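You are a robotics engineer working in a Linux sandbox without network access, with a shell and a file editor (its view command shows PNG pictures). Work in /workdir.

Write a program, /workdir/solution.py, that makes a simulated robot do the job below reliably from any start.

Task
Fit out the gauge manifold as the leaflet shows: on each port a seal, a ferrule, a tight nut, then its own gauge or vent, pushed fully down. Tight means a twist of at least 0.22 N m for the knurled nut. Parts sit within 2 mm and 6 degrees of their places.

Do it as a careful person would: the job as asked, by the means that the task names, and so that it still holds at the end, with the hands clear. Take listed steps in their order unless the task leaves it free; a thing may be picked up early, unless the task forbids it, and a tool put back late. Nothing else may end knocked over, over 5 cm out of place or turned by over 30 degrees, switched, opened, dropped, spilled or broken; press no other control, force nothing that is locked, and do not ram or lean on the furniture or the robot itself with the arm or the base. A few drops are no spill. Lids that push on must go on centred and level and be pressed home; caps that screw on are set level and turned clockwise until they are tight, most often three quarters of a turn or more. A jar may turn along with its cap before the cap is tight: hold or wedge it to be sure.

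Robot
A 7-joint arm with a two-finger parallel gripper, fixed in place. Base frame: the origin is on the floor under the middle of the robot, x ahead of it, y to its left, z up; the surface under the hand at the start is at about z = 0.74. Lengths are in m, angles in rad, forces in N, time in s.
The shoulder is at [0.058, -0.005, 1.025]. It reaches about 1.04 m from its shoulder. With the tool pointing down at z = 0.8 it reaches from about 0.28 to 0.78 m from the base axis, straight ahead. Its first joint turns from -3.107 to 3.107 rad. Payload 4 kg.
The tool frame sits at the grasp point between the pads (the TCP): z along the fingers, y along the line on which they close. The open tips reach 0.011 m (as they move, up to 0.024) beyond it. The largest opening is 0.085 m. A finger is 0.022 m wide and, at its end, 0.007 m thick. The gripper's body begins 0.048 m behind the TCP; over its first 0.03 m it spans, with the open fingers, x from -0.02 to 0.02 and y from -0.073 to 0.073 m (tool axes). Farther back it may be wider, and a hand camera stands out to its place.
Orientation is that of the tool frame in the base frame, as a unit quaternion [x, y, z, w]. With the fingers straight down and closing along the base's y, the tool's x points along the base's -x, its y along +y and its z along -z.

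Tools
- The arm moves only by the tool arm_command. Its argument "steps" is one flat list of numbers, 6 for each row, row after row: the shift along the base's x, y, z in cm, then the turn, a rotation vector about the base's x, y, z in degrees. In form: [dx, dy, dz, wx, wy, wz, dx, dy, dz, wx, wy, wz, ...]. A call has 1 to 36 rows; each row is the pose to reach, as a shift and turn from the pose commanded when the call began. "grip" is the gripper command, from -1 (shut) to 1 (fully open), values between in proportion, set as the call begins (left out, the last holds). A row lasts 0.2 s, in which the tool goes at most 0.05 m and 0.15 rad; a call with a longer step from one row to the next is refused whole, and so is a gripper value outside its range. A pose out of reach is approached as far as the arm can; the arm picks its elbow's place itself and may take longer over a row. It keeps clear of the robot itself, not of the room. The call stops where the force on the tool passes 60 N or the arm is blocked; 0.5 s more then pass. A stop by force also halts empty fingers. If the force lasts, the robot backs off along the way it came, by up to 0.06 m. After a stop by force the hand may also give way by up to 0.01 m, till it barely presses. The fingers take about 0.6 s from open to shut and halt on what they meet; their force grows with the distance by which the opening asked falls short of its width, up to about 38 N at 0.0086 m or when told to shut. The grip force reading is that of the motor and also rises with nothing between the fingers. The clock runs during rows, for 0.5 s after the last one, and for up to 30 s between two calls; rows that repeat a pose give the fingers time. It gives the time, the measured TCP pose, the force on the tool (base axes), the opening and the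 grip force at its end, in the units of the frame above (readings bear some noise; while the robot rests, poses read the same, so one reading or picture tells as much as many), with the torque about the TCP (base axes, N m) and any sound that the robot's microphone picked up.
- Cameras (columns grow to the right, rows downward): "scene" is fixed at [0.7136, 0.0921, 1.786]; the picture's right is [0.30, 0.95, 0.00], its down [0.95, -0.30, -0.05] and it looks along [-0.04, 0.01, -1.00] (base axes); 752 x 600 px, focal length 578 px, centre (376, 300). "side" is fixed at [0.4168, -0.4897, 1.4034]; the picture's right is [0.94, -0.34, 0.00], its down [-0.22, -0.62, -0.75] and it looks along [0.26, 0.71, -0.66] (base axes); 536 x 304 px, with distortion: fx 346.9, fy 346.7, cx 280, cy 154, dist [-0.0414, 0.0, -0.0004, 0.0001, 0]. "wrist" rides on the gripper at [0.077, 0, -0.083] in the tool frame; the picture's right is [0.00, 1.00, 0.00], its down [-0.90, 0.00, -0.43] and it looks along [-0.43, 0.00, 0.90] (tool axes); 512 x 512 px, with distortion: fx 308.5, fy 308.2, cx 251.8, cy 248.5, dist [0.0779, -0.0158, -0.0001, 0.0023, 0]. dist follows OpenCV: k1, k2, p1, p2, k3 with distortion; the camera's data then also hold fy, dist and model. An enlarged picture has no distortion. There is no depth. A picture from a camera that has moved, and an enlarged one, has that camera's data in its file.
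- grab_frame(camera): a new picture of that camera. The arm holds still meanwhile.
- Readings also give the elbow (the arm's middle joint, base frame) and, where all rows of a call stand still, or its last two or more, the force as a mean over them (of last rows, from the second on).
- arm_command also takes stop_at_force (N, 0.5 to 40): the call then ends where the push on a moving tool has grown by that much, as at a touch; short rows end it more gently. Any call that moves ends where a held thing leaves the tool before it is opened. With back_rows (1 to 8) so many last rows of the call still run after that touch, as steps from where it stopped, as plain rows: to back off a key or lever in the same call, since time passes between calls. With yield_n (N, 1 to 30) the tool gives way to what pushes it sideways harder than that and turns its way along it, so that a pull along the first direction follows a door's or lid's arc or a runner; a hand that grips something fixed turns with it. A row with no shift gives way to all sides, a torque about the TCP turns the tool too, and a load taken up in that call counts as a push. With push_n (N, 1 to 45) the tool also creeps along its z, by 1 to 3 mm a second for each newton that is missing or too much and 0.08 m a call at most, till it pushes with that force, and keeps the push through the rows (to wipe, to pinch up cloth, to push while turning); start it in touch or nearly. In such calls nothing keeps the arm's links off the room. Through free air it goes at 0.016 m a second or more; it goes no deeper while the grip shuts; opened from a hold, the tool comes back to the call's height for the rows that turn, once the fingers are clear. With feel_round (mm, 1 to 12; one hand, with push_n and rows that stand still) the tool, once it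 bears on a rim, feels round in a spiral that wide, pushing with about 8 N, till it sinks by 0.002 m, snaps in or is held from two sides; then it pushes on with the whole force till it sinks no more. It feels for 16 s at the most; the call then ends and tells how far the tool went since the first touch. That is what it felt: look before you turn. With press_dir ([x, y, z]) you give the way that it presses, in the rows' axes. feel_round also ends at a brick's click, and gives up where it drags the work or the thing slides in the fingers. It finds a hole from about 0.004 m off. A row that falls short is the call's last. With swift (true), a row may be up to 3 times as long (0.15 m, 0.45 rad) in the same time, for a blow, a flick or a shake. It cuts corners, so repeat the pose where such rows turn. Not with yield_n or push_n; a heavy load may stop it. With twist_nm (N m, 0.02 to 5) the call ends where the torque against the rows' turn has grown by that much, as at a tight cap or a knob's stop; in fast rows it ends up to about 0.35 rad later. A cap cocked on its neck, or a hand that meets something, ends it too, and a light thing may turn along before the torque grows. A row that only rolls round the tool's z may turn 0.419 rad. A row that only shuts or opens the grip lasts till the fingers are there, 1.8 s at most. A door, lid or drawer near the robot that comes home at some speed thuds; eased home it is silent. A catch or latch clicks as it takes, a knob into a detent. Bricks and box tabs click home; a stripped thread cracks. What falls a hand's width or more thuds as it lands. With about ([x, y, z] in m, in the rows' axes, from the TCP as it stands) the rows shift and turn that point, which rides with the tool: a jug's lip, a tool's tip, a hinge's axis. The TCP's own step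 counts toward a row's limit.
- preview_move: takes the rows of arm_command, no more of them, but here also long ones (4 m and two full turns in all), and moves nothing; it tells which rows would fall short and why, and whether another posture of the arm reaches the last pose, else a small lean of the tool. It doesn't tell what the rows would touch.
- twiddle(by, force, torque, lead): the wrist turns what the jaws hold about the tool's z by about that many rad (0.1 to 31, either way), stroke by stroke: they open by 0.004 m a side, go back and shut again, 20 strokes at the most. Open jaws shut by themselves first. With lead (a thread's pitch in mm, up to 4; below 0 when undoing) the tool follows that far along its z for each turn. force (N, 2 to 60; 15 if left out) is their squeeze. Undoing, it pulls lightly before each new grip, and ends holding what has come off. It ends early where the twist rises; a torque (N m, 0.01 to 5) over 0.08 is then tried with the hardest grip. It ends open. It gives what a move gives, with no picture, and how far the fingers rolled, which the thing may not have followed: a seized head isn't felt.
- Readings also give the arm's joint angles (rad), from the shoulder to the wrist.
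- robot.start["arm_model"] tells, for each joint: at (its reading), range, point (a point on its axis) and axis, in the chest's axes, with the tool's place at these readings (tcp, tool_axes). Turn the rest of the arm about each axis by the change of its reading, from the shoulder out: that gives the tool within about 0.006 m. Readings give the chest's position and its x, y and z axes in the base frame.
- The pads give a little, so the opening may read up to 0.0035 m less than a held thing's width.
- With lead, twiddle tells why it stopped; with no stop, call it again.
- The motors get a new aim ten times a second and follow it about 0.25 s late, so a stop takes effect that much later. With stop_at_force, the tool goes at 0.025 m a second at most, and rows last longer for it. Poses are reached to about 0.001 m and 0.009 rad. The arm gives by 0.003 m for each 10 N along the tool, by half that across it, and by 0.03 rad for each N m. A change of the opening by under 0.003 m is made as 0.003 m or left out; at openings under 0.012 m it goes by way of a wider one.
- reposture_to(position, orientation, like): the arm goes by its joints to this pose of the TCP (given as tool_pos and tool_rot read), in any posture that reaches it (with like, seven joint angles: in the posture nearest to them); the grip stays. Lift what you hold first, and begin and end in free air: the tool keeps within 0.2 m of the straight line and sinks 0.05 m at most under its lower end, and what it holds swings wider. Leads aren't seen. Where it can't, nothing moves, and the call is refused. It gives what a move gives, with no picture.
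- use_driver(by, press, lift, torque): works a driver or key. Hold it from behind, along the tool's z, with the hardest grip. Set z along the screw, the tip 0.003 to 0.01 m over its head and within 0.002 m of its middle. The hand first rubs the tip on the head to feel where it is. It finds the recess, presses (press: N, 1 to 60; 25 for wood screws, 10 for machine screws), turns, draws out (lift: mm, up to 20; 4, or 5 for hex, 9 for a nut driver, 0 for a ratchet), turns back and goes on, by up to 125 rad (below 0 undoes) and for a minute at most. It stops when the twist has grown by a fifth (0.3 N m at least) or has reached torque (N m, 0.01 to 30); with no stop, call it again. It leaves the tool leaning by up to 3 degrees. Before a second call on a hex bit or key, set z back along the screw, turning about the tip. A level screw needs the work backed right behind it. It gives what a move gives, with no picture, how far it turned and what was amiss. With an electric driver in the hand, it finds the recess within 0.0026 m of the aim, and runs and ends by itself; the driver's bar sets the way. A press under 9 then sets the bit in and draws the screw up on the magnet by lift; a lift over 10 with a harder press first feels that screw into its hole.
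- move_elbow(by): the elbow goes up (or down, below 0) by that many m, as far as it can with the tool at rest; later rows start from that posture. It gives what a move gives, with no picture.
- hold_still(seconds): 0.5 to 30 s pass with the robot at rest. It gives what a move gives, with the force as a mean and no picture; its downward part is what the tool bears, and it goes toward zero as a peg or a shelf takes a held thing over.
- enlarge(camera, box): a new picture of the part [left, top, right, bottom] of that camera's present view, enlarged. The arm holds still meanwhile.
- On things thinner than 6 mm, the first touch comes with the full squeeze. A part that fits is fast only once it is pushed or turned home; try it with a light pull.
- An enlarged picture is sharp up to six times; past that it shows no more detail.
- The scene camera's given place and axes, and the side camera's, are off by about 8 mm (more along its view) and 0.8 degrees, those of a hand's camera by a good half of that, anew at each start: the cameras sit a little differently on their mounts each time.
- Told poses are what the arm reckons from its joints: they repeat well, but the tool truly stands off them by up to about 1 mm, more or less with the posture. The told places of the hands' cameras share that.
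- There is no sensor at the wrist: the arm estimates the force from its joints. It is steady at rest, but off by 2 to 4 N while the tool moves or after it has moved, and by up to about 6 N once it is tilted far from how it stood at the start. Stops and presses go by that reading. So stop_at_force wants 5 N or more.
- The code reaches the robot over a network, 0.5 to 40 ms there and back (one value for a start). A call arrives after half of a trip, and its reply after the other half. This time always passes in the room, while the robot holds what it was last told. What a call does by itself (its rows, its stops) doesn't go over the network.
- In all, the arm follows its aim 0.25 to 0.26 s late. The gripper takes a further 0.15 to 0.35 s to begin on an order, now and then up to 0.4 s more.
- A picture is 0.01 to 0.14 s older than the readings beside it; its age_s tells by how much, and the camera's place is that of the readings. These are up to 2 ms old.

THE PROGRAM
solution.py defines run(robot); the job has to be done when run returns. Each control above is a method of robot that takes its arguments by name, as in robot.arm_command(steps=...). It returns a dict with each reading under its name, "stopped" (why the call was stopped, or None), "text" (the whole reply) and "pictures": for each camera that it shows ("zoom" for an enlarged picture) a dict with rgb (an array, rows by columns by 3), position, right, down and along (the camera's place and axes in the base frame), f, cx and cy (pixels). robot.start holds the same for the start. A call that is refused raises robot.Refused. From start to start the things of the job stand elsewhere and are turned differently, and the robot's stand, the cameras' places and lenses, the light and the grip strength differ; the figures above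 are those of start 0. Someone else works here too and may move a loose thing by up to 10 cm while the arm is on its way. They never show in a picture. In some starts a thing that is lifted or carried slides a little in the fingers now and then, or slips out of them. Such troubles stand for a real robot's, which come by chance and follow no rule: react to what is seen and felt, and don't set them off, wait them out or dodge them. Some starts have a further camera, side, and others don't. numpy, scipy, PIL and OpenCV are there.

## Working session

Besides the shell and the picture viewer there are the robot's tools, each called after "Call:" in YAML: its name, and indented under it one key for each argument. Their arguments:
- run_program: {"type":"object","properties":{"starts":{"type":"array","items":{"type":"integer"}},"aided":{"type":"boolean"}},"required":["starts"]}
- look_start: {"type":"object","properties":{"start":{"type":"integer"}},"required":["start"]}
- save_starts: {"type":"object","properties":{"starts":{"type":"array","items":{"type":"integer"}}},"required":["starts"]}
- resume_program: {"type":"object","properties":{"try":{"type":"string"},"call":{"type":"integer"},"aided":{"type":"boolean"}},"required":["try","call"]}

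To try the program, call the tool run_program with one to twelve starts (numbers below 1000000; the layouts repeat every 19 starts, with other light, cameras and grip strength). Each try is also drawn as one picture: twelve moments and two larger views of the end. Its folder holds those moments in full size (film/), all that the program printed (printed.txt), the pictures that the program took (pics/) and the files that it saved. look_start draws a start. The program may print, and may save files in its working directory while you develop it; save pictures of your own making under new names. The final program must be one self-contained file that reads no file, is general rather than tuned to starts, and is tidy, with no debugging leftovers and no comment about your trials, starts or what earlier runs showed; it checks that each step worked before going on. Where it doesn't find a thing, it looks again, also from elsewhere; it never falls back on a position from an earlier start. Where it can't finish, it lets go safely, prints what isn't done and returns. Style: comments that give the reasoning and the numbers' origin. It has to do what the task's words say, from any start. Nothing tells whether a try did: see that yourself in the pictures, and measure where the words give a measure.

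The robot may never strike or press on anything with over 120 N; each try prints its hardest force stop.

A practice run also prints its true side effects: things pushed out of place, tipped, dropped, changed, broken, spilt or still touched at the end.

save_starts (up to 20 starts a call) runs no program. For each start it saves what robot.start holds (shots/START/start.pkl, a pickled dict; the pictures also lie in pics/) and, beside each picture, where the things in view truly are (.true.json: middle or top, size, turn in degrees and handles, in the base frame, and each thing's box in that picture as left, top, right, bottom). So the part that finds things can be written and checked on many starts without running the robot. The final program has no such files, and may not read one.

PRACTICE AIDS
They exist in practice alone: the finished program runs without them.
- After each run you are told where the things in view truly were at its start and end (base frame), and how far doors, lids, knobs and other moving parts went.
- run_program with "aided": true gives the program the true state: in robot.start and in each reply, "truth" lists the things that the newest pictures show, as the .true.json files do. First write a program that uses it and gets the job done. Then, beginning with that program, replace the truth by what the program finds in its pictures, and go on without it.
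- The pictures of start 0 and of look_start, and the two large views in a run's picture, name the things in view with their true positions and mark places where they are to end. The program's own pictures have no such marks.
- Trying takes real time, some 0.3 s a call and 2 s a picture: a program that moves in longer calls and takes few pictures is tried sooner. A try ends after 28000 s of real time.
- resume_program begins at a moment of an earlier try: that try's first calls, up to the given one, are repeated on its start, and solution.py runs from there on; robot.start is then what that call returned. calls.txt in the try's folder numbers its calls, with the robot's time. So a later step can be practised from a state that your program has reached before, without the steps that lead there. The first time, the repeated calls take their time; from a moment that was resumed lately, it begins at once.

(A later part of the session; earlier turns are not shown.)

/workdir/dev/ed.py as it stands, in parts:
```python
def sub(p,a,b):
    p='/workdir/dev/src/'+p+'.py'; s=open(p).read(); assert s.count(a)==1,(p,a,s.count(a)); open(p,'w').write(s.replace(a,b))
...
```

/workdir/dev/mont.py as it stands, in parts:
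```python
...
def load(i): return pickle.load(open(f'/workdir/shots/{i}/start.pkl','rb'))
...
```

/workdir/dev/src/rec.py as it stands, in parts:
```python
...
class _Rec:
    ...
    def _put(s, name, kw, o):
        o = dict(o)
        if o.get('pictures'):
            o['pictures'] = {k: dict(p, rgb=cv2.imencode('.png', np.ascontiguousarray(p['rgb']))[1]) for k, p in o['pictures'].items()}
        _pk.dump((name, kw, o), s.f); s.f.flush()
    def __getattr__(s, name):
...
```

```bash
cd /workdir; sed -n 271,530p dev/src/f_job.py; cat dev/lib.py dev/sum.py dev/ds.py dev/ed.py dev/build.sh; ls runs
```

```text
    def come_down(self, approach):
        arm = self.arm
        self.expect_free(arm.follow(rows_between(arm.pose, approach.hover, between)
                                    + rows_between(approach.hover, approach.above, straight, 0.02)))
        self.retreat = [approach.above, approach.hover]

    def let_go(self):
        self.arm.grip(open_width(self.held))
        self.held = None
        self.withdraw()

    def press_in(self, goal):
        """Lowers the held part to its place. Where it lands on a rim, it feels for the hole. A
        gauge need only be 10 mm into its nut: let go, it lines itself up."""
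        arm, gauge = self.arm, self.held in GAUGES
        for tries in range(3):
            if tries:
                stopped = arm.feel_round(4 * MM, 10)
                log('feel', (arm.pose.p - goal.p) * 1000, stopped) #DEV
            # Going on past its place by 3 mm, the arm's give presses it with 10 N.
            self.descend(Pose(np.append(arm.aim.p[:2], goal.p[2] - 3 * MM), arm.aim.R), slow=0.04 if gauge else 0.012, pace=1.5 * MM if gauge else MM)
            log('short', (arm.pose.p[2] - goal.p[2]) * 1000) #DEV
            if not self.holding():
                raise Trouble(f"the {self.held.name} has slipped out")
            if arm.pose.p[2] - goal.p[2] < (20 * MM if gauge else MM):
                return
        raise Trouble(f"the {self.held.name} does not go in")

    def put(self, port):
        """Sets the held part on the port."""
        shape = self.held
        seat = self.seat(shape, port)
        self.look_over(self.approach(seat, [port]).hover)
        self.check_hold()
        seat = seat.shifted(self.port_offset(port))
        seat = seat.shifted(globals().get('OFFSET', np.zeros(3)) @ self.arm.pose.R.T) #DEV
        approach = self.approach(seat, [port])
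        self.come_down(approach)
        if shape is SEAL:
            self.descend(approach.goal)
        else:
            self.press_in(approach.goal)
        self.bench.fitted[port].append(shape)
        self.let_go()

    def set_aside(self, seat):
        """Sets the held part down on the mat."""
        self.travel(self.approach(seat, []).hover)
        self.check_hold()
        approach = self.approach(seat, [])
        self.come_down(approach)
        self.descend(approach.goal.shifted(-UP * MM))
        self.bench.things.append(Thing(self.held, seat))
        self.let_go()

    def free_hand(self):
        """Sets down what the hand holds, wherever there is room."""
        for lying in (False, True)[:1 + (self.held in GAUGES)]:
            for seat in self.bench.free_seats(self.held, lying):
                if best_approach(self.bench, self.held, seat, self.hold, [], self.arm.pose):
                    return self.set_aside(seat)
        raise Trouble(f"there is no room to set the {self.held.name} down")

    def make_room(self, works, wanted=()):
        """Sets aside the one loose thing without which `works(ignore)` holds; failing that, the
        wanted part itself, to be taken anew from a better place."""
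        bench = self.bench
        near = lambda thing: min(gap(thing.middle, point) for point in [*bench.ports, *(w.middle for w in wanted)])
        others = sorted((thing for thing in bench.things if thing not in wanted and near(thing) < 0.2), key=near)
        for thing in itertools.chain((other for other in others if works([other])), wanted):
            for lying in (False, True)[:1 + (not thing.upright)]:
                for seat in bench.free_seats(thing.shape, lying):
                    if gap(seat.p, thing.pose.p) > 0.03 and best_plan(bench, [thing], seat, [], self.arm.pose):
                        log('set aside', thing.shape.name, thing.middle, seat.p, lying) #DEV
                        self.take(thing.shape, seat, near=thing.middle)
                        return self.set_aside(seat)
        raise Trouble("no room can be made")

    # ---- checking a port

    def inspect(self, shape, port):
        """Looks down on the port; tells whether the part is home there. A ring that lies askew
        counts as loose again."""
        bench = self.bench
        home = Pose.level(bench.ports[port] + UP * SEAT[shape])
        self.view_from(home(UP * shape.height), 0.19, 0, 20)
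        view = self.arm.look(home(UP * shape.height), 0.04)
        pose = find_on_port(view, shape, home)
        dbg(view, shape, pose or home, 1.0, home) #DEV
        log('inspect', shape.name, pose and (pose.p - home.p) * 1000) #DEV
        if pose and shape in GAUGES:
            return self.push_down(np.append(pose.p[:2], home.p[2] + shape.height))
        if pose and gap(pose.p, home.p) < 1.5 * MM:
            return True
        bench.fitted[port].remove(shape)
        if pose:
            bench.things.append(Thing(shape, Pose.level(np.append(pose.p[:2], bench.ports[port][2] + PORT.height + MM))))
        return False

    def push_down(self, top):
        """Pushes on a gauge with the shut fingers; tells whether they bear where its top should be."""
        arm = self.arm
        goal = Pose(top + UP * tip_length(0), attitude(bearing(top)))
        above = goal.shifted(UP * 0.04)
        self.travel(above, grip=-1)
        self.retreat = [above, above]
        self.descend(goal.shifted(-UP * 6 * MM), slow=0.024, pace=1.5 * MM, force=15)
        log('push', (arm.pose.p[2] - goal.p[2]) * 1000) #DEV
        if arm.pose.p[2] - goal.p[2] > 1.5 * MM:
            arm.feel_round(2 * MM, 30)
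            log('push felt', (arm.pose.p - goal.p) * 1000, arm.reply['stopped']) #DEV
        down = abs(arm.pose.p[2] - goal.p[2]) < 1.5 * MM
        self.withdraw()
        return down

    # ---- the nuts

    def screw(self, stroke, twist, most):
        """Turns the nut, stroke by stroke, till the twist grows by so much or the fingers have
        rolled `most` degrees; tells whether it was the twist."""
        arm = self.arm
        every = 4 if stroke[0].axis[2] < -0.999 else 1   # a row that only rolls may turn 24 degrees
        stroke = stroke[:1 + most // STROKE_STEP]
        forth = [pose.shifted(-UP * PITCH * i * STROKE_STEP / 360) for i, pose in enumerate(stroke)]
        for _ in range(0, most, (len(stroke) - 1) * STROKE_STEP):
            arm.grip(0)
            stopped = arm.follow(forth[::every] + forth[-1:], twist_nm=twist)
            reached = np.argmax([np.trace(pose.R.T @ arm.pose.R) for pose in stroke])
            log('stroke', twist, 'rolled', reached * STROKE_STEP, 'of', (len(stroke) - 1) * STROKE_STEP, 'M', arm.reply["moment"][2], 'w', arm.width, arm.reply['gripper_force'], (stopped or '')[:50]) #DEV
            arm.grip(open_width(NUT))
            self.expect_free(arm.follow(stroke[reached::-every] + stroke[:1]))
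            if stopped:
                return True
        return False

    def tighten(self, port):
        """The nut runs free for three and a half turns, and is tight within 200 degrees from there.
        Noise can end a stroke early, so it is turned on till it has resisted twice, or the pads
        slip; in that case a last stroke proves the twist."""
        arm, bench = self.arm, self.bench
        home = Pose.level(bench.ports[port] + UP * NUT_HOME)
        stroke = nut_stroke(bench, home.p, [port])
        if stroke is None:
            return self.make_room(lambda ignore: nut_stroke(bench, home.p, [port, *ignore]))
        above = stroke[0].shifted(UP * straight_rise(NUT))
        hover = raised(above, self.spheres(), bench.table + CRUISE + 0.01)
        self.travel(hover, grip=arm.grip_value(open_width(NUT)))
        self.come_down(Approach(0, hover, above, stroke[0]))
        self.descend(stroke[0], slow=0)
        tight = self.screw(stroke, SNUG, 5 * 360) and (
            self.screw(stroke, FIRM, 240) and self.screw(stroke, FIRM, 120) or self.screw(stroke, TIGHT, 120))
        self.withdraw()
        # From up here the camera sees the nut at a slant, so that its height shows.
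        view = arm.look(home(UP * NUT.height), 0.034)
        pose, score = fit_shape(view, NUT, home, [slide(UP, 0.5 * MM, 14), slide(arm.pose.R[:, 1], 0.4 * MM, 2)])
        log('tight', tight, (pose.p - home.p) * 1000, score) #DEV
        dbg(view, NUT, pose, 1.0, home) #DEV
        return tight and score > CLEAR and pose.p[2] < home.p[2] + 2.5 * MM

    # ---- the whole

    def recover(self, set_down):
        """After trouble: gets clear, and looks what has become of things round about."""
        arm = self.arm
        if self.held and not self.holding():
            arm.grip(max(arm.width + 6 * MM, open_width(self.held)))
            self.held = None
        if self.retreat:
            self.withdraw()
        if self.held and set_down:
            self.free_hand()
        if not self.held:
            self.view_from(np.append(arm.pose.p[:2], self.bench.table), 0.34, 0, 22)
            self.bench.update(arm.look())

    def fit_part(self, shape, port):
        """One try at fitting a part; tells whether it is home."""
        bench, seat = self.bench, self.seat(shape, port)
        if self.held not in (None, shape):
            self.free_hand()
        if self.held is None:
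            # A part that has slipped out and is nowhere to be seen may have fallen onto the port.
            if shape not in bench.fitted[port] and len(bench.loose(shape)) < bench.wanted(shape):
                bench.fitted[port].append(shape)
            if shape in bench.fitted[port] and self.inspect(shape, port):
                return True
            if shape in bench.fitted[port]:
                return False
            askew = any(gap(thing.middle, seat.p) < 0.02 for thing in bench.loose(shape))
            try:
                self.take(shape, seat, [port], seat.p if askew else None)
            except NoRoom:
                return self.make_room(lambda ignore: best_plan(bench, bench.loose(shape), seat, [port, *ignore], self.arm.pose), bench.loose(shape))
        self.put(port)
        return self.inspect(shape, port)

    def do(self, step, port):
        """Tries a step till it has worked, if those before it on this port have."""
        log('=====', getattr(step, 'name', step), port); checkpoint(self) #DEV
        if any((earlier, port) not in self.done for earlier in STEPS[port][:STEPS[port].index(step)]):
            return
        for tries in range(4 if step is TIGHTEN else 8):
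            try:
                if (step, port) in self.done or (self.tighten(port) if step is TIGHTEN else self.fit_part(step, port)):
                    return self.done.add((step, port))
            except (Trouble, self.robot.Refused) as trouble:
                log('TROUBLE', trouble) #DEV
                # A part that twice fails to go in is set down, to be taken afresh.
                with suppress(Trouble, self.robot.Refused):
                    self.recover(set_down=tries % 2 or isinstance(trouble, NoRoom))

    def next_gauge(self, ports):
        """The easiest gauge goes first, which clears the way for the others."""
        def cost(port):
            things = self.bench.loose(GAUGES[port])
            plan = things and best_plan(self.bench, things, self.seat(GAUGES[port], port), [port], self.arm.pose)
            return plan.cost if plan else np.inf

        return min(ports, key=cost)

    def work(self):
        if self.bench is None: #DEV1
            self.find_bench()
            if not any(self.calibrate() for _ in range(3)):
                raise Trouble("the ports are not seen clearly")
            self.survey()
        ports = list(range(len(GAUGES)))
        for steps in ([SEAL], [FERRULE], [NUT, TIGHTEN]):
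            for port, step in itertools.product(ports, steps):
                self.do(step, port)
        while ports:
            port = self.next_gauge(ports)
            ports.remove(port)
            self.do(GAUGES[port], port)

    def leave(self):
        """Empties the hand and takes it well clear."""
        if self.held:
            self.recover(set_down=True)
        if self.bench:
            self.travel(raised(self.arm.pose, self.spheres(), self.bench.table + 0.25))


def run(robot):
    fitter = Fitter(robot)
    if 'STATE' in globals(): restore(fitter) #DEV
    for stage in (fitter.work, fitter.leave):
        try:
            stage()
        except (Trouble, robot.Refused) as trouble:
            print("Stopped:", trouble)
    for port, steps in enumerate(STEPS):
        left = [getattr(step, "name", step) for step in steps if (step, port) not in fitter.done]
        if left:
            print(f"Not done on port {port + 1} from the end cap:", ", ".join(left))
import sys,json,time,pickle,glob,os
def log(*a): pass
def src(*names): return ''.join(open('/workdir/dev/src/%s.py'%n).read() for n in names)
import numpy as np, cv2
np.set_printoptions(precision=3,suppress=True,linewidth=200)
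def recs(d):
    out=[]; f=open(f'/workdir/runs/{d}/rec.pkl','rb')
    while True:
        try: n,kw,o=pickle.load(f)
        except EOFError: break
        for p in (o.get('pictures') or {}).values(): p['rgb']=cv2.imdecode(p['rgb'],1)
        out.append((n,kw,o))
    return out
def truth(i): return json.load(open(f'/workdir/shots/{i%19}/pics/000_scene.true.json'))['things']
def dots(im,v,P,col=(0,0,255),r=1):
    for u in v.pixels(P): cv2.circle(im,(int(round(u[0])),int(round(u[1]))),r,col,-1) if r else cv2.rectangle(im,(int(round(u[0])),int(round(u[1]))),(int(round(u[0])),int(round(u[1]))),col)
def bgr(v): return v.rgb[:,:,::-1].copy()
def sheet(ims,cols,size=None,out='/workdir/v/a.png'):
    if size: ims=[cv2.resize(i,(size,size),interpolation=cv2.INTER_AREA) for i in ims]
    ims=list(ims)
    while len(ims)%cols: ims.append(ims[0]*0)
    cv2.imwrite(out,np.vstack([np.hstack(ims[i:i+cols]) for i in range(0,len(ims),cols)]))
PAL=np.array([(142,130,68),(255,255,255),(0,0,0),(0,220,255),(0,0,255),(255,0,0),(0,200,0),(255,0,255),(90,90,90)],np.uint8)
import sys,re,glob
for d in sorted(glob.glob(f'/workdir/runs/{sys.argv[1]}_*'),key=lambda s:int(s.split('start')[1])):
    try: L=open(d+'/log.txt').read().split('\n')
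    except: continue
    P=open(d+'/printed.txt').read().strip().split('\n')
    print('##',d.split('/')[-1],'|'.join(P[-3:])[-200:],'grip',max([float(l.split()[3]) for l in L if '] grip' in l] or [0]))
    step=''
    for l in L:
        if '=====' in l: step=l.split('=====')[1]
        elif 'TROUBLE' in l or 'set aside' in l or 'push felt' in l or '] feel' in l or 'tight False' in l or 'tight None' in l or re.search('inspect .* None',l): print('  ',step,l[:110])
import sys; sys.path.insert(0,'dev')
from lib import *
d=sys.argv[1]; a,b=int(sys.argv[2]),int(sys.argv[3]); size=int(sys.argv[4]) if len(sys.argv)>4 else 240
fs=[f for f in sorted(glob.glob(f'runs/{d}/d*.jpg')) if a<=int(f[-8:-4])<=b]
sheet([cv2.imread(f) for f in fs],min(len(fs),1200//size),size)
def sub(p,a,b):
    p='/workdir/dev/src/'+p+'.py'; s=open(p).read(); assert s.count(a)==1,(p,a,s.count(a)); open(p,'w').write(s.replace(a,b))
def span(p,a,z,b):
    p='/workdir/dev/src/'+p+'.py'; s=open(p).read(); assert s.count(a)==1,(p,a,s.count(a)); i=s.index(a); j=s.index(z,i) if z else len(s); open(p,'w').write(s[:i]+b+s[j:])
#!/bin/bash
cd /workdir/dev/src; cat $(for n in "$@"; do echo $n.py; done) > ../../solution.py
002_start0
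003_start0
004_start0
005_start0
006_start0
007_start0
008_start0
009_start0
010_start0
011_start0
012_start0
013_start0
016_start1
016_start2
016_start3
016_start9
017_start0
017_start7
018_start0
018_start3
019_start0
020_start0
021_start0
022_start0
023_start0
024_start0
025_start0
026_start0
026_start7
027_start0
028_start7
029_start1
029_start10
029_start12
029_start18
029_start2
029_start3
029_start5
029_start6
```

```bash
cd /workdir; python3 - <<'E'
import sys; sys.path.insert(0,'dev')
from ed import *
sub('rec',"""            o['pictures'] = {k: dict(p, rgb=cv2.imencode('.png', np.ascontiguousarray(p['rgb']))[1]) for k, p in o['pictures'].items()}
""","""            pics = {}
            for k, p in o['pictures'].items():
                fn = None
                if name in ('start', 'enlarge', 'grab_frame'):
                    fn = 'p%04d_%s.jpg' % (s.n, k)
                    cv2.imwrite(fn, np.ascontiguousarray(p['rgb'][:, :, ::-1]), [cv2.IMWRITE_JPEG_QUALITY, 96, cv2.IMWRITE_JPEG_SAMPLING_FACTOR, cv2.IMWRITE_JPEG_SAMPLING_FACTOR_444])
                pics[k] = dict(p, rgb=fn)
            o['pictures'] = pics
""")
s=open('dev/lib.py').read()
s=s.replace("""        for p in (o.get('pictures') or {}).values(): p['rgb']=cv2.imdecode(p['rgb'],1)
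""","""        for p in (o.get('pictures') or {}).values():
            if isinstance(p['rgb'],str): p['rgb']=cv2.imread(f'/workdir/runs/{d}/'+p['rgb'])[:,:,::-1]
            elif p['rgb'] is not None: p['rgb']=cv2.imdecode(p['rgb'],1)
""")
open('dev/lib.py','w').write(s)
E
python3 -c "import cv2; print(cv2.__version__, cv2.IMWRITE_JPEG_SAMPLING_FACTOR)"; ls runs/029_start18 | head -30; du -sh runs; df -h /workdir | tail -1; nproc; free -g; grep -v things runs/029_start18/log.txt | cut -c1-190 | sed -n 1,110p
```

```text
4.12.0 7
calls.txt
d0031.jpg
d0036.jpg
d0037.jpg
d0043.jpg
d0047.jpg
d0052.jpg
d0053.jpg
d0059.jpg
d0063.jpg
d0071.jpg
d0075.jpg
d0080.jpg
d0081.jpg
d0087.jpg
d0089.jpg
d0093.jpg
d0098.jpg
d0099.jpg
d0105.jpg
d0107.jpg
d0131.jpg
d0155.jpg
d0179.jpg
d0203.jpg
d0227.jpg
d0251.jpg
d0275.jpg
d0299.jpg
d0323.jpg
410M	runs
/dev/vda        252G  2.1G   80G   3% /
2
               total        used        free      shared  buff/cache   available
Mem:               3           0           3           0           0           3
Swap:              0           0           0
[3] travel 0.125 err [ 0.1394 -0.2264 -1.275 ] q [ 0.18  0.47 -0.18  1.38  0.12  0.87 -0.09] [ 0.29  0.46  0.    1.38 -0.    0.87 -0.  ]
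[6] travel 0.125 err [-0.3537 -0.4235 -0.6592] q [ 0.2   0.6  -0.14  1.61  0.16  0.51 -0.12] [ 0.29  0.59  0.    1.61 -0.    0.5  -0.  ]
[9] travel 0.125 err [ 0.0773 -0.6915  0.0078] q [-0.12  1.09 -0.75  0.72  0.3   1.47  1.55] [ 0.09  1.    0.    0.72 -0.34  1.49  1.81]
[12] travel 0.125 err [0.1037 0.1818 0.3078] q [ 0.46  0.94  0.25  0.86  0.15  1.4  -1.74] [ 0.37  0.94  0.    0.85  0.35  1.43 -1.84]
[15] travel 0.125 err [0.3766 0.0328 0.17  ] q [ 0.11  0.92 -0.12  0.8   0.09  1.42 -0.56] [ 0.16  0.92  0.    0.8  -0.    1.42 -0.51]
[18] travel 0.125 err [-0.4552 -0.2615 -0.251 ] q [ 0.14  0.49  0.13  2.08  0.47 -0.13 -0.49] [ 0.04  0.49  0.    2.07  0.   -0.12 -0.  ]
[20] cal [   1.79   -1.03    7.29   -2.44   -1.06   -3.15  683.89  110.22  739.48 1569.8 ] miss [-0.  -0.   0.   0.1 -0.3  0.1  0.1 -0.  -0.  -0.1 -0.  -0.   0.  -0.   0.  -0.1  0.2  0.1  0.
[21] travel 0.125 err [0.0309 0.3237 0.6165] q [-0.62  0.18 -0.46  1.76  0.18  0.6  -0.15] [-0.22  0.16  0.    1.78 -0.    0.58 -0.  ]
[23] ridges [(78, -0.18), (169, 2.31)]
[23] board 0.9245
[24] travel 0.125 err [-0.4415  0.3904 -0.0125] q [-0.31  0.25 -0.63  1.52  0.26  0.87 -0.2 ] [ 0.17  0.19  0.    1.54 -0.    0.85 -0.  ]
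[26] travel 0.125 err [-0.4965 -0.0973 -0.0835] q [ 0.17  0.48 -0.65  1.42  0.52  0.74 -0.38] [ 0.58  0.4   0.    1.44  0.    0.68 -0.  ]
[27] rack 1.192 [0.6928 0.4091 0.7395]
[27] leaflet 0.8301 [0.8706 0.1398 0.7395] -105.1
[27] ===== seal 0
[27] plan seal [ 0.6402 -0.1735  0.7565] tilt 0 higher 0 room 12.77 21.77 cost 0.2126
[28] travel 0.125 err [ 0.1607 -0.7723 -0.7709] q [-0.48  0.88 -0.43  1.08  0.35  1.25 -0.12] [-0.29  0.83  0.    1.1  -0.    1.21  0.09]
[29] plan seal [ 0.6415 -0.1748  0.7565] tilt 0 higher 0 room 12.77 21.77 cost 0.004139
[31] measure seal [ 0.6415 -0.1747  0.7545] [-0.0156  0.0313  0.    ] 3.429
[32] descend [-0.1737  0.0465  0.1291] [-0.3 -1.5  1.1] 
[33] grip 0.0133 22.9 [-0.3 -0.5  1.5]
[35] travel 0.125 err [-0.0376  0.2753 -0.2   ] q [-0.21  0.82 -0.44  1.17  0.33  1.22 -0.41] [-0.    0.77  0.    1.18 -0.    1.19 -0.2 ]
[36] hold seal w 0.0133 [ 0.62  0.03 -1.1 ] 5.725 | [ 0.19  0.04 -0.55] pitch 0.4687 5.763 tilt 0 TRUE [-1.4  0.2  0.7] tilt 0
[37] port 0 port [0.525  0.1625 0.    ] 5.101
[39] descend [-0.0297  0.4968  0.0983] [-0.9 -1.2  1.5] 
[42] travel 0.125 err [ 0.0995 -0.3278 -0.114 ] q [-0.29  0.65 -0.44  1.58  0.47  0.65 -0.37] [-0.02  0.6   0.    1.6  -0.    0.6  -0.  ]
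[43] inspect seal [-0.35  0.7   0.  ]
[43] ===== seal 1
[43] plan seal [ 0.7002 -0.1873  0.7565] tilt 0 higher 0 room 12.77 21.77 cost 0.08176
[44] travel 0.125 err [ 0.1607 -0.6223  0.6291] q [-0.4   1.04 -0.39  0.71  0.34  1.44 -0.05] [-0.28  1.01  0.    0.72 -0.    1.41  0.08]
[45] plan seal [ 0.7015 -0.1873  0.7565] tilt 0 higher 0 room 12.77 21.77 cost 0.007753
[47] measure seal [ 0.7002 -0.1869  0.7545] [-1.2656  0.4219  0.    ] 3.02
[48] descend [-0.0237 -0.0441  0.0291] [-1.6 -0.9 -0.3] 
[49] grip 0.0133 23.6 [-1.7 -0.7 -0.2]
[51] travel 0.125 err [-0.3531  0.4081 -0.0285] q [-0.07  0.83 -0.44  1.14  0.34  1.24 -0.55] [ 0.14  0.78  0.    1.15  0.    1.2  -0.34]
[52] hold seal w 0.0133 [ 0.6   0.12 -0.72] 5.377 | [ 0.33  0.13 -0.36] pitch 0.3906 5.402 tilt 0.02314 TRUE [-0.8  0.5  0.3] tilt 0
[53] port 1 port [ 0.2375 -0.1875  0.    ] 4.876
[55] descend [-0.2889  0.1646 -0.7176] [ 0.3 -0.2 -1. ] 
[58] travel 0.125 err [ 0.2607 -0.5278  0.786 ] q [-0.18  0.66 -0.47  1.57  0.5   0.66 -0.39] [ 0.11  0.61  0.    1.58  0.    0.6  -0.  ]
[59] inspect seal [-1.425  -0.9875  0.    ]
[59] plan seal [0.6824 0.0692 0.8185] tilt 0 higher 0 room 21.77 21.77 cost 0.02547
[60] travel 0.125 err [-0.0281  0.2654 -0.3709] q [-0.05  0.91 -0.39  0.96  0.32  1.32 -0.11] [ 0.11  0.88  0.    0.96 -0.    1.3   0.06]
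[61] plan seal [0.6824 0.0692 0.8185] tilt 0 higher 0 room 21.77 21.77 cost 0.0007622
[63] measure seal [0.6863 0.0701 0.8165] [3.9062 0.8594 0.    ] 1.571
[64] descend [-0.2344  0.006  -0.0709] [-0.1  0.2 -1. ] 
[65] grip 0.0041 0.1 [ 0.8  1.  -0.2]
[65] TROUBLE the fingers missed the seal
[68] travel 0.125 err [-0.3619 -0.6247  0.8915] q [-0.14  0.55 -0.39  1.48  0.31  0.78 -0.22] [ 0.11  0.51  0.    1.5   0.    0.75 -0.  ]
[70] travel 0.125 err [ 0.4607  0.3722 -0.014 ] q [-0.11  0.64 -0.36  1.57  0.38  0.64 -0.3 ] [ 0.11  0.61  0.    1.58  0.    0.6  -0.  ]
[71] inspect seal None
[71] plan seal [ 0.7116 -0.1265  0.7565] tilt 0 higher 0 room 7.31 21.77 cost 0.5495
[72] travel 0.125 err [-0.5143 -0.3723  0.0291] q [-0.28  1.02 -0.28  0.74  0.24  1.41 -0.11] [-0.19  1.    0.    0.74 -0.    1.4  -0.02]
[73] plan seal [ 0.7129 -0.1278  0.7565] tilt 0 higher 0 room 8.143 21.77 cost 0.3178
[75] measure seal [ 0.712  -0.1279  0.7545] [-0.8438 -0.1719  0.    ] 2.962
[76] descend [ 0.0795  0.0496 -0.0709] [-0.9 -0.5  0.4] 
[77] grip 0.0133 23.3 [-0.7 -0.3  0.5]
[79] travel 0.125 err [-0.4728 -0.0882 -0.0285] q [-0.02  0.8  -0.31  1.16  0.24  1.21 -0.49] [ 0.13  0.78  0.    1.16 -0.    1.2  -0.34]
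[80] hold seal w 0.0133 [0.09 0.04 0.07] 4.343 | [ 0.28  0.03 -0.18] pitch -0.1563 4.348 tilt 0.2159 TRUE [-1.7 -0.   0.7] tilt 3
[81] port 1 port [0.125  0.0625 0.    ] 4.751
[83] descend [ 0.5578 -0.312   0.5697] [-1.   1.1  1.9] 
[86] travel 0.125 err [-0.1393 -0.1278 -0.414 ] q [-0.1   0.64 -0.34  1.58  0.36  0.62 -0.29] [ 0.11  0.61  0.    1.58  0.    0.6  -0.  ]
[87] inspect seal None
[88] travel 0.125 err [-0.0393 -0.1278 -0.414 ] q [-0.1   0.64 -0.34  1.58  0.36  0.63 -0.29] [ 0.11  0.61  0.    1.58  0.    0.6  -0.  ]
[89] inspect seal None
[89] plan seal [ 0.6541 -0.1165  0.7565] tilt 0 higher 0 room 12.77 21.77 cost 0.823
[90] travel 0.125 err [-0.3143 -0.6723 -0.2709] q [-0.41  0.88 -0.48  1.09  0.39  1.25  0.46] [-0.19  0.83  0.    1.1  -0.    1.21  0.68]
[91] plan seal [ 0.6541 -0.1153  0.7565] tilt 0 higher 0 room 12.77 21.77 cost 0.7427
[93] measure seal [ 0.6533 -0.1162  0.7545] [-0.7812 -0.9062  0.    ] 3.2
[94] descend [ 0.067  -0.516  -0.4709] [ 0.4  0.3 -1.4] 
[95] grip 0.0128 23.5 [1.2 0.  1.9]
[97] travel 0.125 err [0.156  0.0293 0.1   ] q [-0.15  0.85 -0.5   1.13  0.38  1.26  0.17] [ 0.09  0.78  0.    1.15 -0.    1.2   0.41]
[98] hold seal w 0.0128 [ 2.95 -0.32 -3.49] 4.735 | [ 0.71 -0.25 -0.55] pitch 3.125 5.726 tilt -0.05521 TRUE [-1.   0.4  1.4] tilt 3
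[99] port 1 port [ 0.4    -0.0375  0.    ] 4.104
[101] descend [-0.5027  1.7246  0.447 ] [-1.6 -0.7  6.3] stopped in row 14: the force on the tool changed by as much as was asked; the commanded pose now lies on the row's line, as far along
[104] travel 0.125 err [-0.0393 -0.2278  0.186 ] q [-0.16  0.65 -0.43  1.57  0.45  0.65 -0.35] [ 0.11  0.61  0.    1.58  0.    0.6  -0.  ]
[105] inspect seal [0.9 0.1 0. ]
[105] ===== seal 2
[106] travel 0.125 err [ 0.2246  0.5349 -0.114 ] q [-0.03  0.69 -0.44  1.52  0.46  0.68 -0.35] [ 0.24  0.63  0.    1.53  0.    0.63 -0.  ]
[107] inspect seal None
[108] travel 0.125 err [-0.2791 -0.5124 -0.075 ] q [-0.08  0.7  -0.46  1.17  0.39  0.97 -0.24] [ 0.16  0.65  0.    1.18  0.    0.93 -0.  ]
[110] travel 0.125 err [-0.0434 -0.3792  0.625 ] q [-0.46  0.56 -0.4   1.4   0.3   0.85 -0.21] [-0.22  0.52  0.    1.4  -0.    0.83 -0.  ]
[112] travel 0.125 err [-0.2896  0.2659 -0.375 ] q [ 0.39  0.85 -0.52  0.88  0.47  1.11 -0.22] [ 0.58  0.8   0.    0.9   0.    1.06 -0.  ]
[114] travel 0.125 err [-0.0266 -0.2637  0.325 ] q [-0.24  0.24 -0.56  1.89  0.23  0.68 -0.2 ] [ 0.23  0.19  0.    1.9  -0.    0.66 -0.  ]
[116] travel 0.125 err [ 0.0011 -0.0926 -0.375 ] q [-0.36  1.08 -0.74  0.44  0.3   1.53  1.04] [-0.23  1.    0.    0.47 -0.36  1.53  1.21]
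[118] travel 0.125 err [-0.11  -0.185  0.125] q [ 0.47  1.02 -0.19  0.45  0.53  1.55 -1.24] [ 0.51  1.02  0.    0.44  0.36  1.55 -1.2 ]
[120] travel 0.125 err [ 0.2247  0.494  -0.275 ] q [ 0.57  1.06 -0.47  0.41  0.45  1.33 -0.1 ] [ 0.66  1.02  0.    0.44 -0.    1.3  -0.  ]
[122] travel 0.125 err [ 0.1398 -0.1224  0.125 ] q [ 0.38  0.48 -0.59  1.57  0.42  0.8  -0.33] [ 0.77  0.41  0.    1.58 -0.    0.76  0.  ]
[124] travel 0.125 err [-0.163  0.201 -0.175] q [-0.61  0.15 -0.22  1.96  0.07  0.65 -0.07] [-0.42  0.14  0.    1.97  0.    0.65 -0.  ]
[126] travel 0.125 err [ 0.3243 -0.0219  0.025 ] q [-0.44  0.92 -0.19  0.66  0.17  1.19 -0.06] [-0.38  0.9   0.    0.68 -0.    1.17 -0.  ]
[127] TROUBLE no loose seal is to be seen
[128] travel 0.125 err [ 0.1418 -0.5461  0.5915] q [-0.46  0.86 -0.19  0.86  0.17  1.06 -0.08] [-0.38  0.84  0.    0.87 -0.    1.04 -0.  ]
[130] travel 0.125 err [-0.2754  0.0349  0.086 ] q [ 0.05  0.66 -0.31  1.52  0.33  0.65 -0.26] [ 0.24  0.63  0.    1.53  0.    0.63 -0.  ]
[131] inspect seal None
[132] travel 0.125 err [ 0.5209 -0.0124 -0.475 ] q [-0.    0.68 -0.32  1.16  0.27  0.96 -0.16] [ 0.16  0.65  0.    1.18  0.    0.93 -0.  ]
[134] travel 0.125 err [ 0.1566 -0.1792 -0.375 ] q [-0.38  0.54 -0.26  1.4   0.19  0.84 -0.14] [-0.22  0.52  0.    1.4  -0.    0.83 -0.  ]
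[136] travel 0.125 err [ 0.1104  0.3659 -0.175 ] q [ 0.43  0.83 -0.38  0.89  0.34  1.08 -0.17] [ 0.58  0.8   0.    0.9   0.    1.06 -0.  ]
[138] travel 0.125 err [-0.1266 -0.3637 -0.075 ] q [-0.1   0.22 -0.39  1.9   0.15  0.66 -0.14] [ 0.23  0.19  0.    1.9  -0.    0.66 -0.  ]
[140] travel 0.125 err [0.1011 0.5074 0.125 ] q [-0.35  1.05 -0.6   0.47  0.18  1.51  1.07] [-0.23  1.    0.    0.47 -0.36  1.53  1.21]
[142] travel 0.125 err [-0.31  -0.085  0.325] q [ 0.51  1.02  0.    0.44  0.36  1.54 -1.19] [ 0.51  1.02  0.    0.44  0.36  1.55 -1.2 ]
[144] travel 0.125 err [-0.3753  0.694  -0.275 ] q [ 0.6   1.04 -0.3   0.42  0.28  1.32 -0.06] [ 0.66  1.02  0.    0.44 -0.    1.3  -0.  ]
[146] travel 0.125 err [-0.3602 -0.0224  0.325 ] q [ 0.48  0.45 -0.42  1.58  0.29  0.78 -0.24] [ 0.77  0.41  0.    1.58 -0.    0.76  0.  ]
[148] travel 0.125 err [0.037 0.001 0.225] q [-0.43  0.14  0.    1.97 -0.01  0.65  0.01] [-0.42  0.14  0.    1.97  0.    0.65 -0.  ]
[150] travel 0.125 err [ 0.3243 -0.6219 -0.575 ] q [-0.38  0.91 -0.01  0.67  0.02  1.18 -0.01] [-0.38  0.9   0.    0.68 -0.    1.17 -0.  ]
[151] TROUBLE no loose seal is to be seen
[152] travel 0.125 err [-0.5635  0.1405  0.4915] q [-0.39  0.84 -0.01  0.86  0.02  1.05 -0.01] [-0.38  0.84  0.    0.87  0.    1.05 -0.  ]
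[154] travel 0.125 err [ 0.0246 -0.0651  0.286 ] q [ 0.16  0.64 -0.13  1.52  0.13  0.63 -0.1 ] [ 0.24  0.63  0.    1.53  0.    0.63 -0.  ]
[155] inspect seal None
[156] travel 0.125 err [ 0.5209  0.2876 -0.275 ] q [ 0.09  0.65 -0.12  1.18  0.1   0.93 -0.06] [ 0.16  0.65  0.    1.18  0.    0.93 -0.  ]
[158] travel 0.125 err [-0.2434 -0.5792  0.325 ] q [-0.27  0.52 -0.07  1.4   0.04  0.83 -0.02] [-0.22  0.52  0.    1.4  -0.    0.83 -0.  ]
[160] travel 0.125 err [-0.0896  0.9659  0.025 ] q [ 0.5   0.81 -0.21  0.89  0.19  1.07 -0.09] [ 0.58  0.8   0.    0.9   0.    1.06 -0.  ]
```

```bash
cd /workdir; python3 dev/ds.py 029_start18 30 110 300; cat runs/029_start18/printed.txt; ls runs/029_start18 | grep -v '^d0'; sed -n 55,106p runs/029_start18/calls.txt | cut -c1-220
```

```text
Not done on port 3 from the end cap: seal, ferrule, nut, tightening, thermocouple gauge
Not done on port 4 from the end cap: seal, ferrule, nut, tightening, thermal gauge
calls 714 wall 1608
calls.txt
film.png
fits.pkl
log.txt
printed.txt
solution.py
state_0027.txt
state_0043.txt
state_0105.txt
state_0297.txt
state_0489.txt
state_0505.txt
state_0543.txt
state_0559.txt
state_0588.txt
state_0614.txt
state_0673.txt
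state_0692.txt
55 87.4 s arm_command
56 88.5 s arm_command
57 90.4 s arm_command
58 92.2 s arm_command
59 92.2 s enlarge
60 93.9 s arm_command
61 93.9 s enlarge
62 96.1 s arm_command
63 96.1 s enlarge
64 99.1 s arm_command
65 100.4 s arm_command
66 101.5 s arm_command
67 103.4 s arm_command
68 105.1 s arm_command
69 105.2 s enlarge
70 107.0 s arm_command
71 107.0 s enlarge
72 109.7 s arm_command
73 109.8 s enlarge
74 112.2 s arm_command
75 112.2 s enlarge
76 115.0 s arm_command
77 116.3 s arm_command
78 118.4 s arm_command
79 120.6 s arm_command
80 120.6 s enlarge
81 120.8 s enlarge
82 122.8 s arm_command
83 126.1 s arm_command
84 127.2 s arm_command
85 129.2 s arm_command
86 130.9 s arm_command
87 130.9 s enlarge
88 131.8 s arm_command
89 131.8 s enlarge
90 134.2 s arm_command
91 134.2 s enlarge
92 136.5 s arm_command
93 136.5 s enlarge
94 139.3 s arm_command
95 140.4 s arm_command
96 142.5 s arm_command
97 144.5 s arm_command
98 144.5 s enlarge
99 144.7 s enlarge
100 146.8 s arm_command
101 150.2 s arm_command
102 151.3 s arm_command
103 153.2 s arm_command
104 155.0 s arm_command
105 155.0 s enlarge
106 156.4 s arm_command
```

View /workdir/v/a.png

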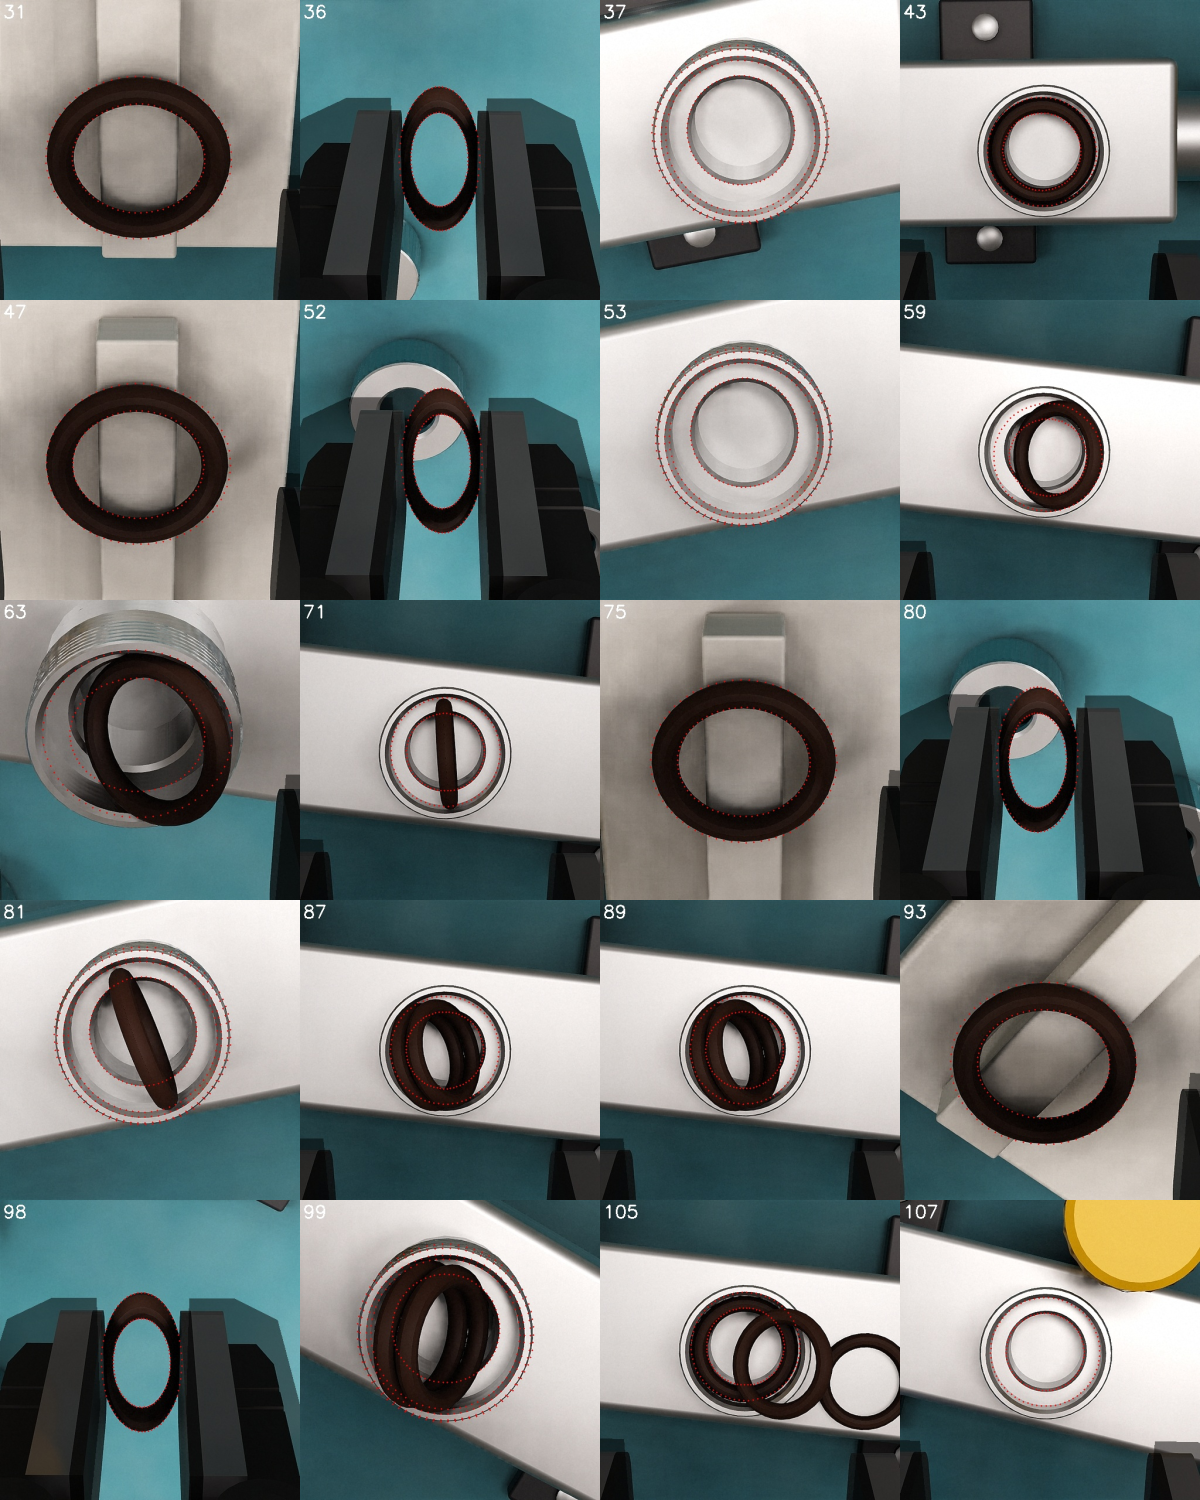

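```bash
cd /workdir; for s in 5 10; do echo "## $s"; grep -E "hold seal|port . port|inspect seal|descend|TROUBLE|=====|measure seal" runs/029_start$s/log.txt | awk '/ferrule/{exit} {print}' | cut -c1-170 | head -42; done; python3 - <<'E'
import sys; sys.path.insert(0,'/workdir/dev')
import pickle
f=open('/workdir/runs/029_start1/rec.pkl','rb')
for i in range(37): n,kw,o=pickle.load(f)
print(n, o.keys()); print(o['truth'][:3])
E
```

```text
## 5
[27] ===== seal 0
[31] measure seal [0.6067 0.0106 0.7552] [-1.     -1.1094  0.    ] 2.683
[32] descend [ 0.1447 -0.0841 -0.2754] [ 1.3 -0.7 -0.6] 
[36] hold seal w 0.0132 [ 1.21  0.61 -0.49] 4.555 | [-0.39  0.63  1.57] pitch 1.875 4.784 tilt -0.04582 TRUE [ 0.4  0.1 -0.1] tilt 1
[37] port 0 port [-0.0875  0.05    0.    ] 4.614
[39] descend [-0.034  -0.1344  0.3115] [0.8 0.4 1.1] 
[43] inspect seal [ 0.7125 -0.55    0.    ]
[43] ===== seal 1
[47] measure seal [ 0.6853 -0.0211  0.7552] [-1.1094  1.      0.    ] 2.525
[48] descend [ 0.1041  0.1565 -0.1754] [ 1.7 -0.8  0.4] 
[52] hold seal w 0.0132 [ 1.41  0.8  -1.91] 4.826 | [ 0.55  0.8  -0.73] pitch 1.094 4.926 tilt 0.2016 TRUE [ 0.8  0.5 -0.1] tilt 0
[53] port 1 port [0.15 0.2  0.  ] 4.303
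[55] descend [ 0.0202 -0.0804  0.0926] [-0.1 -0.2 -0.1] 
[59] inspect seal [-2.0625 -0.275   0.    ]
[63] measure seal [0.6386 0.2205 0.8172] [4.8906 1.4375 0.    ] 1.686
[64] descend [ 0.2723 -0.0808 -0.3754] [ 0.6 -0.9  1.4] 
[65] TROUBLE the fingers missed the seal
[71] inspect seal [-0.6375 -0.1     0.    ]
[71] ===== seal 2
[75] measure seal [ 0.6302 -0.0449  0.7552] [-1.2031 -0.375   0.    ] 2.642
[76] descend [ 0.2978  0.1315 -0.1754] [ 2.1 -0.9  0.7] 
[80] hold seal w 0.0132 [ 1.02  0.78 -1.74] 4.87 | [-0.09  0.78 -0.27] pitch 1.25 4.982 tilt 0.0892 TRUE [0.9 0.3 0.1] tilt 0
[81] port 2 port [-0.025  0.025  0.   ] 4.413
[83] descend [-0.2445 -0.6265 -0.6373] [ 1.4 -0.2  0.8] 
[87] inspect seal [ 0.5875 -0.45    0.    ]
[87] ===== seal 3
[91] measure seal [0.6618 0.0345 0.7552] [0.4375 1.5469 0.    ] 2.472
[92] descend [ 0.5572 -0.1904 -0.2754] [ 1.  -1.3  1.7] 
[96] hold seal w 0.0132 [ 1.17  0.67 -1.23] 4.687 | [-0.2   0.69  0.53] pitch 1.719 4.957 tilt -0.07431 TRUE [ 0.7 -0.2  0.1] tilt 0
[97] port 3 port [-0.1875  0.2625  0.    ] 4.12
[99] descend [ 0.0139  0.069  -0.1296] [ 1.2 -1.3  0.4] 
[103] inspect seal [-0.7125  0.5125  0.    ]
## 10
[27] ===== seal 0
[31] measure seal [ 0.6602 -0.2092  0.7539] [-0.3437  0.0469  0.    ] 2.731
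[32] descend [ 0.1947 -0.1796 -0.028 ] [1.2 0.5 1.9] 
[36] hold seal w 0.0129 [ 1.03  0.57 -1.96] 4.782 | [ 1.03  0.57 -1.96] pitch 1.541e-18 4.782 tilt 0.1276 TRUE [-0.7  0.6  1.2] tilt 1
[37] port 0 port [-0.1625 -0.125   0.    ] 4.51
[39] descend [-0.0678  0.1545 -0.0616] [ 0.5 -0.2  0.7] 
[43] inspect seal [0.45  0.725 0.   ]
[43] ===== seal 1
[47] measure seal [ 0.6017 -0.223   0.7539] [-0.1094 -0.0156  0.    ] 2.847
[48] descend [-0.0897  0.0329 -0.428 ] [0.9 0.  0.5] 
[52] hold seal w 0.0129 [ 1.97  0.36 -2.04] 4.919 | [ 2.29  0.35 -2.43] pitch -0.4688 4.926 tilt -0.1137 TRUE [-0.2 -0.1  0.8] tilt 0
[53] port 1 port [-0.2875 -0.025   0.    ] 4.183
[55] descend [-0.3204 -0.0464 -0.1355] [ 1.  -0.2  1.1] 
[59] inspect seal [ 0.125 -0.625  0.   ]
[59] ===== seal 2
[63] measure seal [ 0.6748 -0.268   0.7539] [-0.7969 -1.25    0.    ] 2.53
[64] descend [ 0.3478 -0.0827  0.072 ] [0.8 0.8 0.4] 
[68] hold seal w 0.0129 [ 0.98  0.25 -1.22] 4.559 | [ 1.71  0.23 -2.18] pitch -0.7812 4.548 tilt 0.04123 TRUE [0.1 0.2 1.2] tilt 1
[69] port 2 port [-0.2125  0.1125  0.    ] 4.516
[71] descend [-0.4186 -0.0442 -0.1194] [1.7 0.5 0.9] 
[75] inspect seal [-1.0375  0.35    0.    ]
[75] ===== seal 3
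[79] measure seal [ 0.6161 -0.2818  0.7539] [-0.6719 -0.0156  0.    ] 2.735
[80] descend [ 0.1728 -0.2171 -0.128 ] [0.6 0.9 0.9] 
[84] hold seal w 0.0129 [ 1.6   0.17 -1.92] 4.089 | [ 2.34  0.16 -2.88] pitch -0.9375 4.116 tilt 0 TRUE [ 0.1 -0.4  0.9] tilt 0
[85] port 3 port [-0.25   0.075  0.   ] 4.442
[87] descend [-0.195  0.196 -0.321] [1.4 1.1 0.8] 
[91] inspect seal [-1.0125  5.1875  0.    ]
[95] measure seal [0.6872 0.1797 0.8159] [ 3.1406 -5.1719  0.    ] 1.296
[95] TROUBLE the seal is not where it was seen
[100] inspect seal [-1.3125  1.6     0.    ]
[104] measure seal [0.6871 0.1797 0.8159] [ 3.3437 -1.5469  0.    ] 1.281
[104] TROUBLE the seal is not where it was seen
[109] inspect seal [-1.35  1.2   0.  ]
[113] measure seal [0.6871 0.1797 0.8159] [ 3.4219 -1.1719  0.    ] 1.275
[113] TROUBLE the seal is not where it was seen
[118] inspect seal [-1.5125  1.      0.    ]
[122] measure seal [0.6871 0.1796 0.8159] [ 3.5    -1.0781  0.    ] 1.327
[122] TROUBLE the seal is not where it was seen
[127] inspect seal [-1.475  1.     0.   ]
[131] measure seal [0.6871 0.1792 0.8159] [ 3.4688 -1.4062  0.    ] 1.292
[131] TROUBLE the seal is not where it was seen
enlarge dict_keys(['stopped', 'text', '4.11 times; it has an f, cx and cy of its own', 'truth', 'pictures'])
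[{'name': 'rubber seal', 'centre': [0.644, -0.123, 0.757], 'size': [0.028, 0.028, 0.004], 'yaw': -124.0, 'tilt': 0, 'foot_top_z': [0.755, 0.759]}, {'name': 'brass ferrule', 'centre': [0.633, 0.076, 0.745], 'size': [0.028, 0.028, 0.01], 'yaw': -145.0, 'tilt': 0, 'foot_top_z': [0.74, 0.75]}, {'name': 'thermal gauge', 'centre': [0.671, 0.284, 0.794], 'size': [0.04, 0.04, 0.108], 'yaw': 43.0, 'tilt': 0, 'foot_top_z': [0.74, 0.848]}]
```

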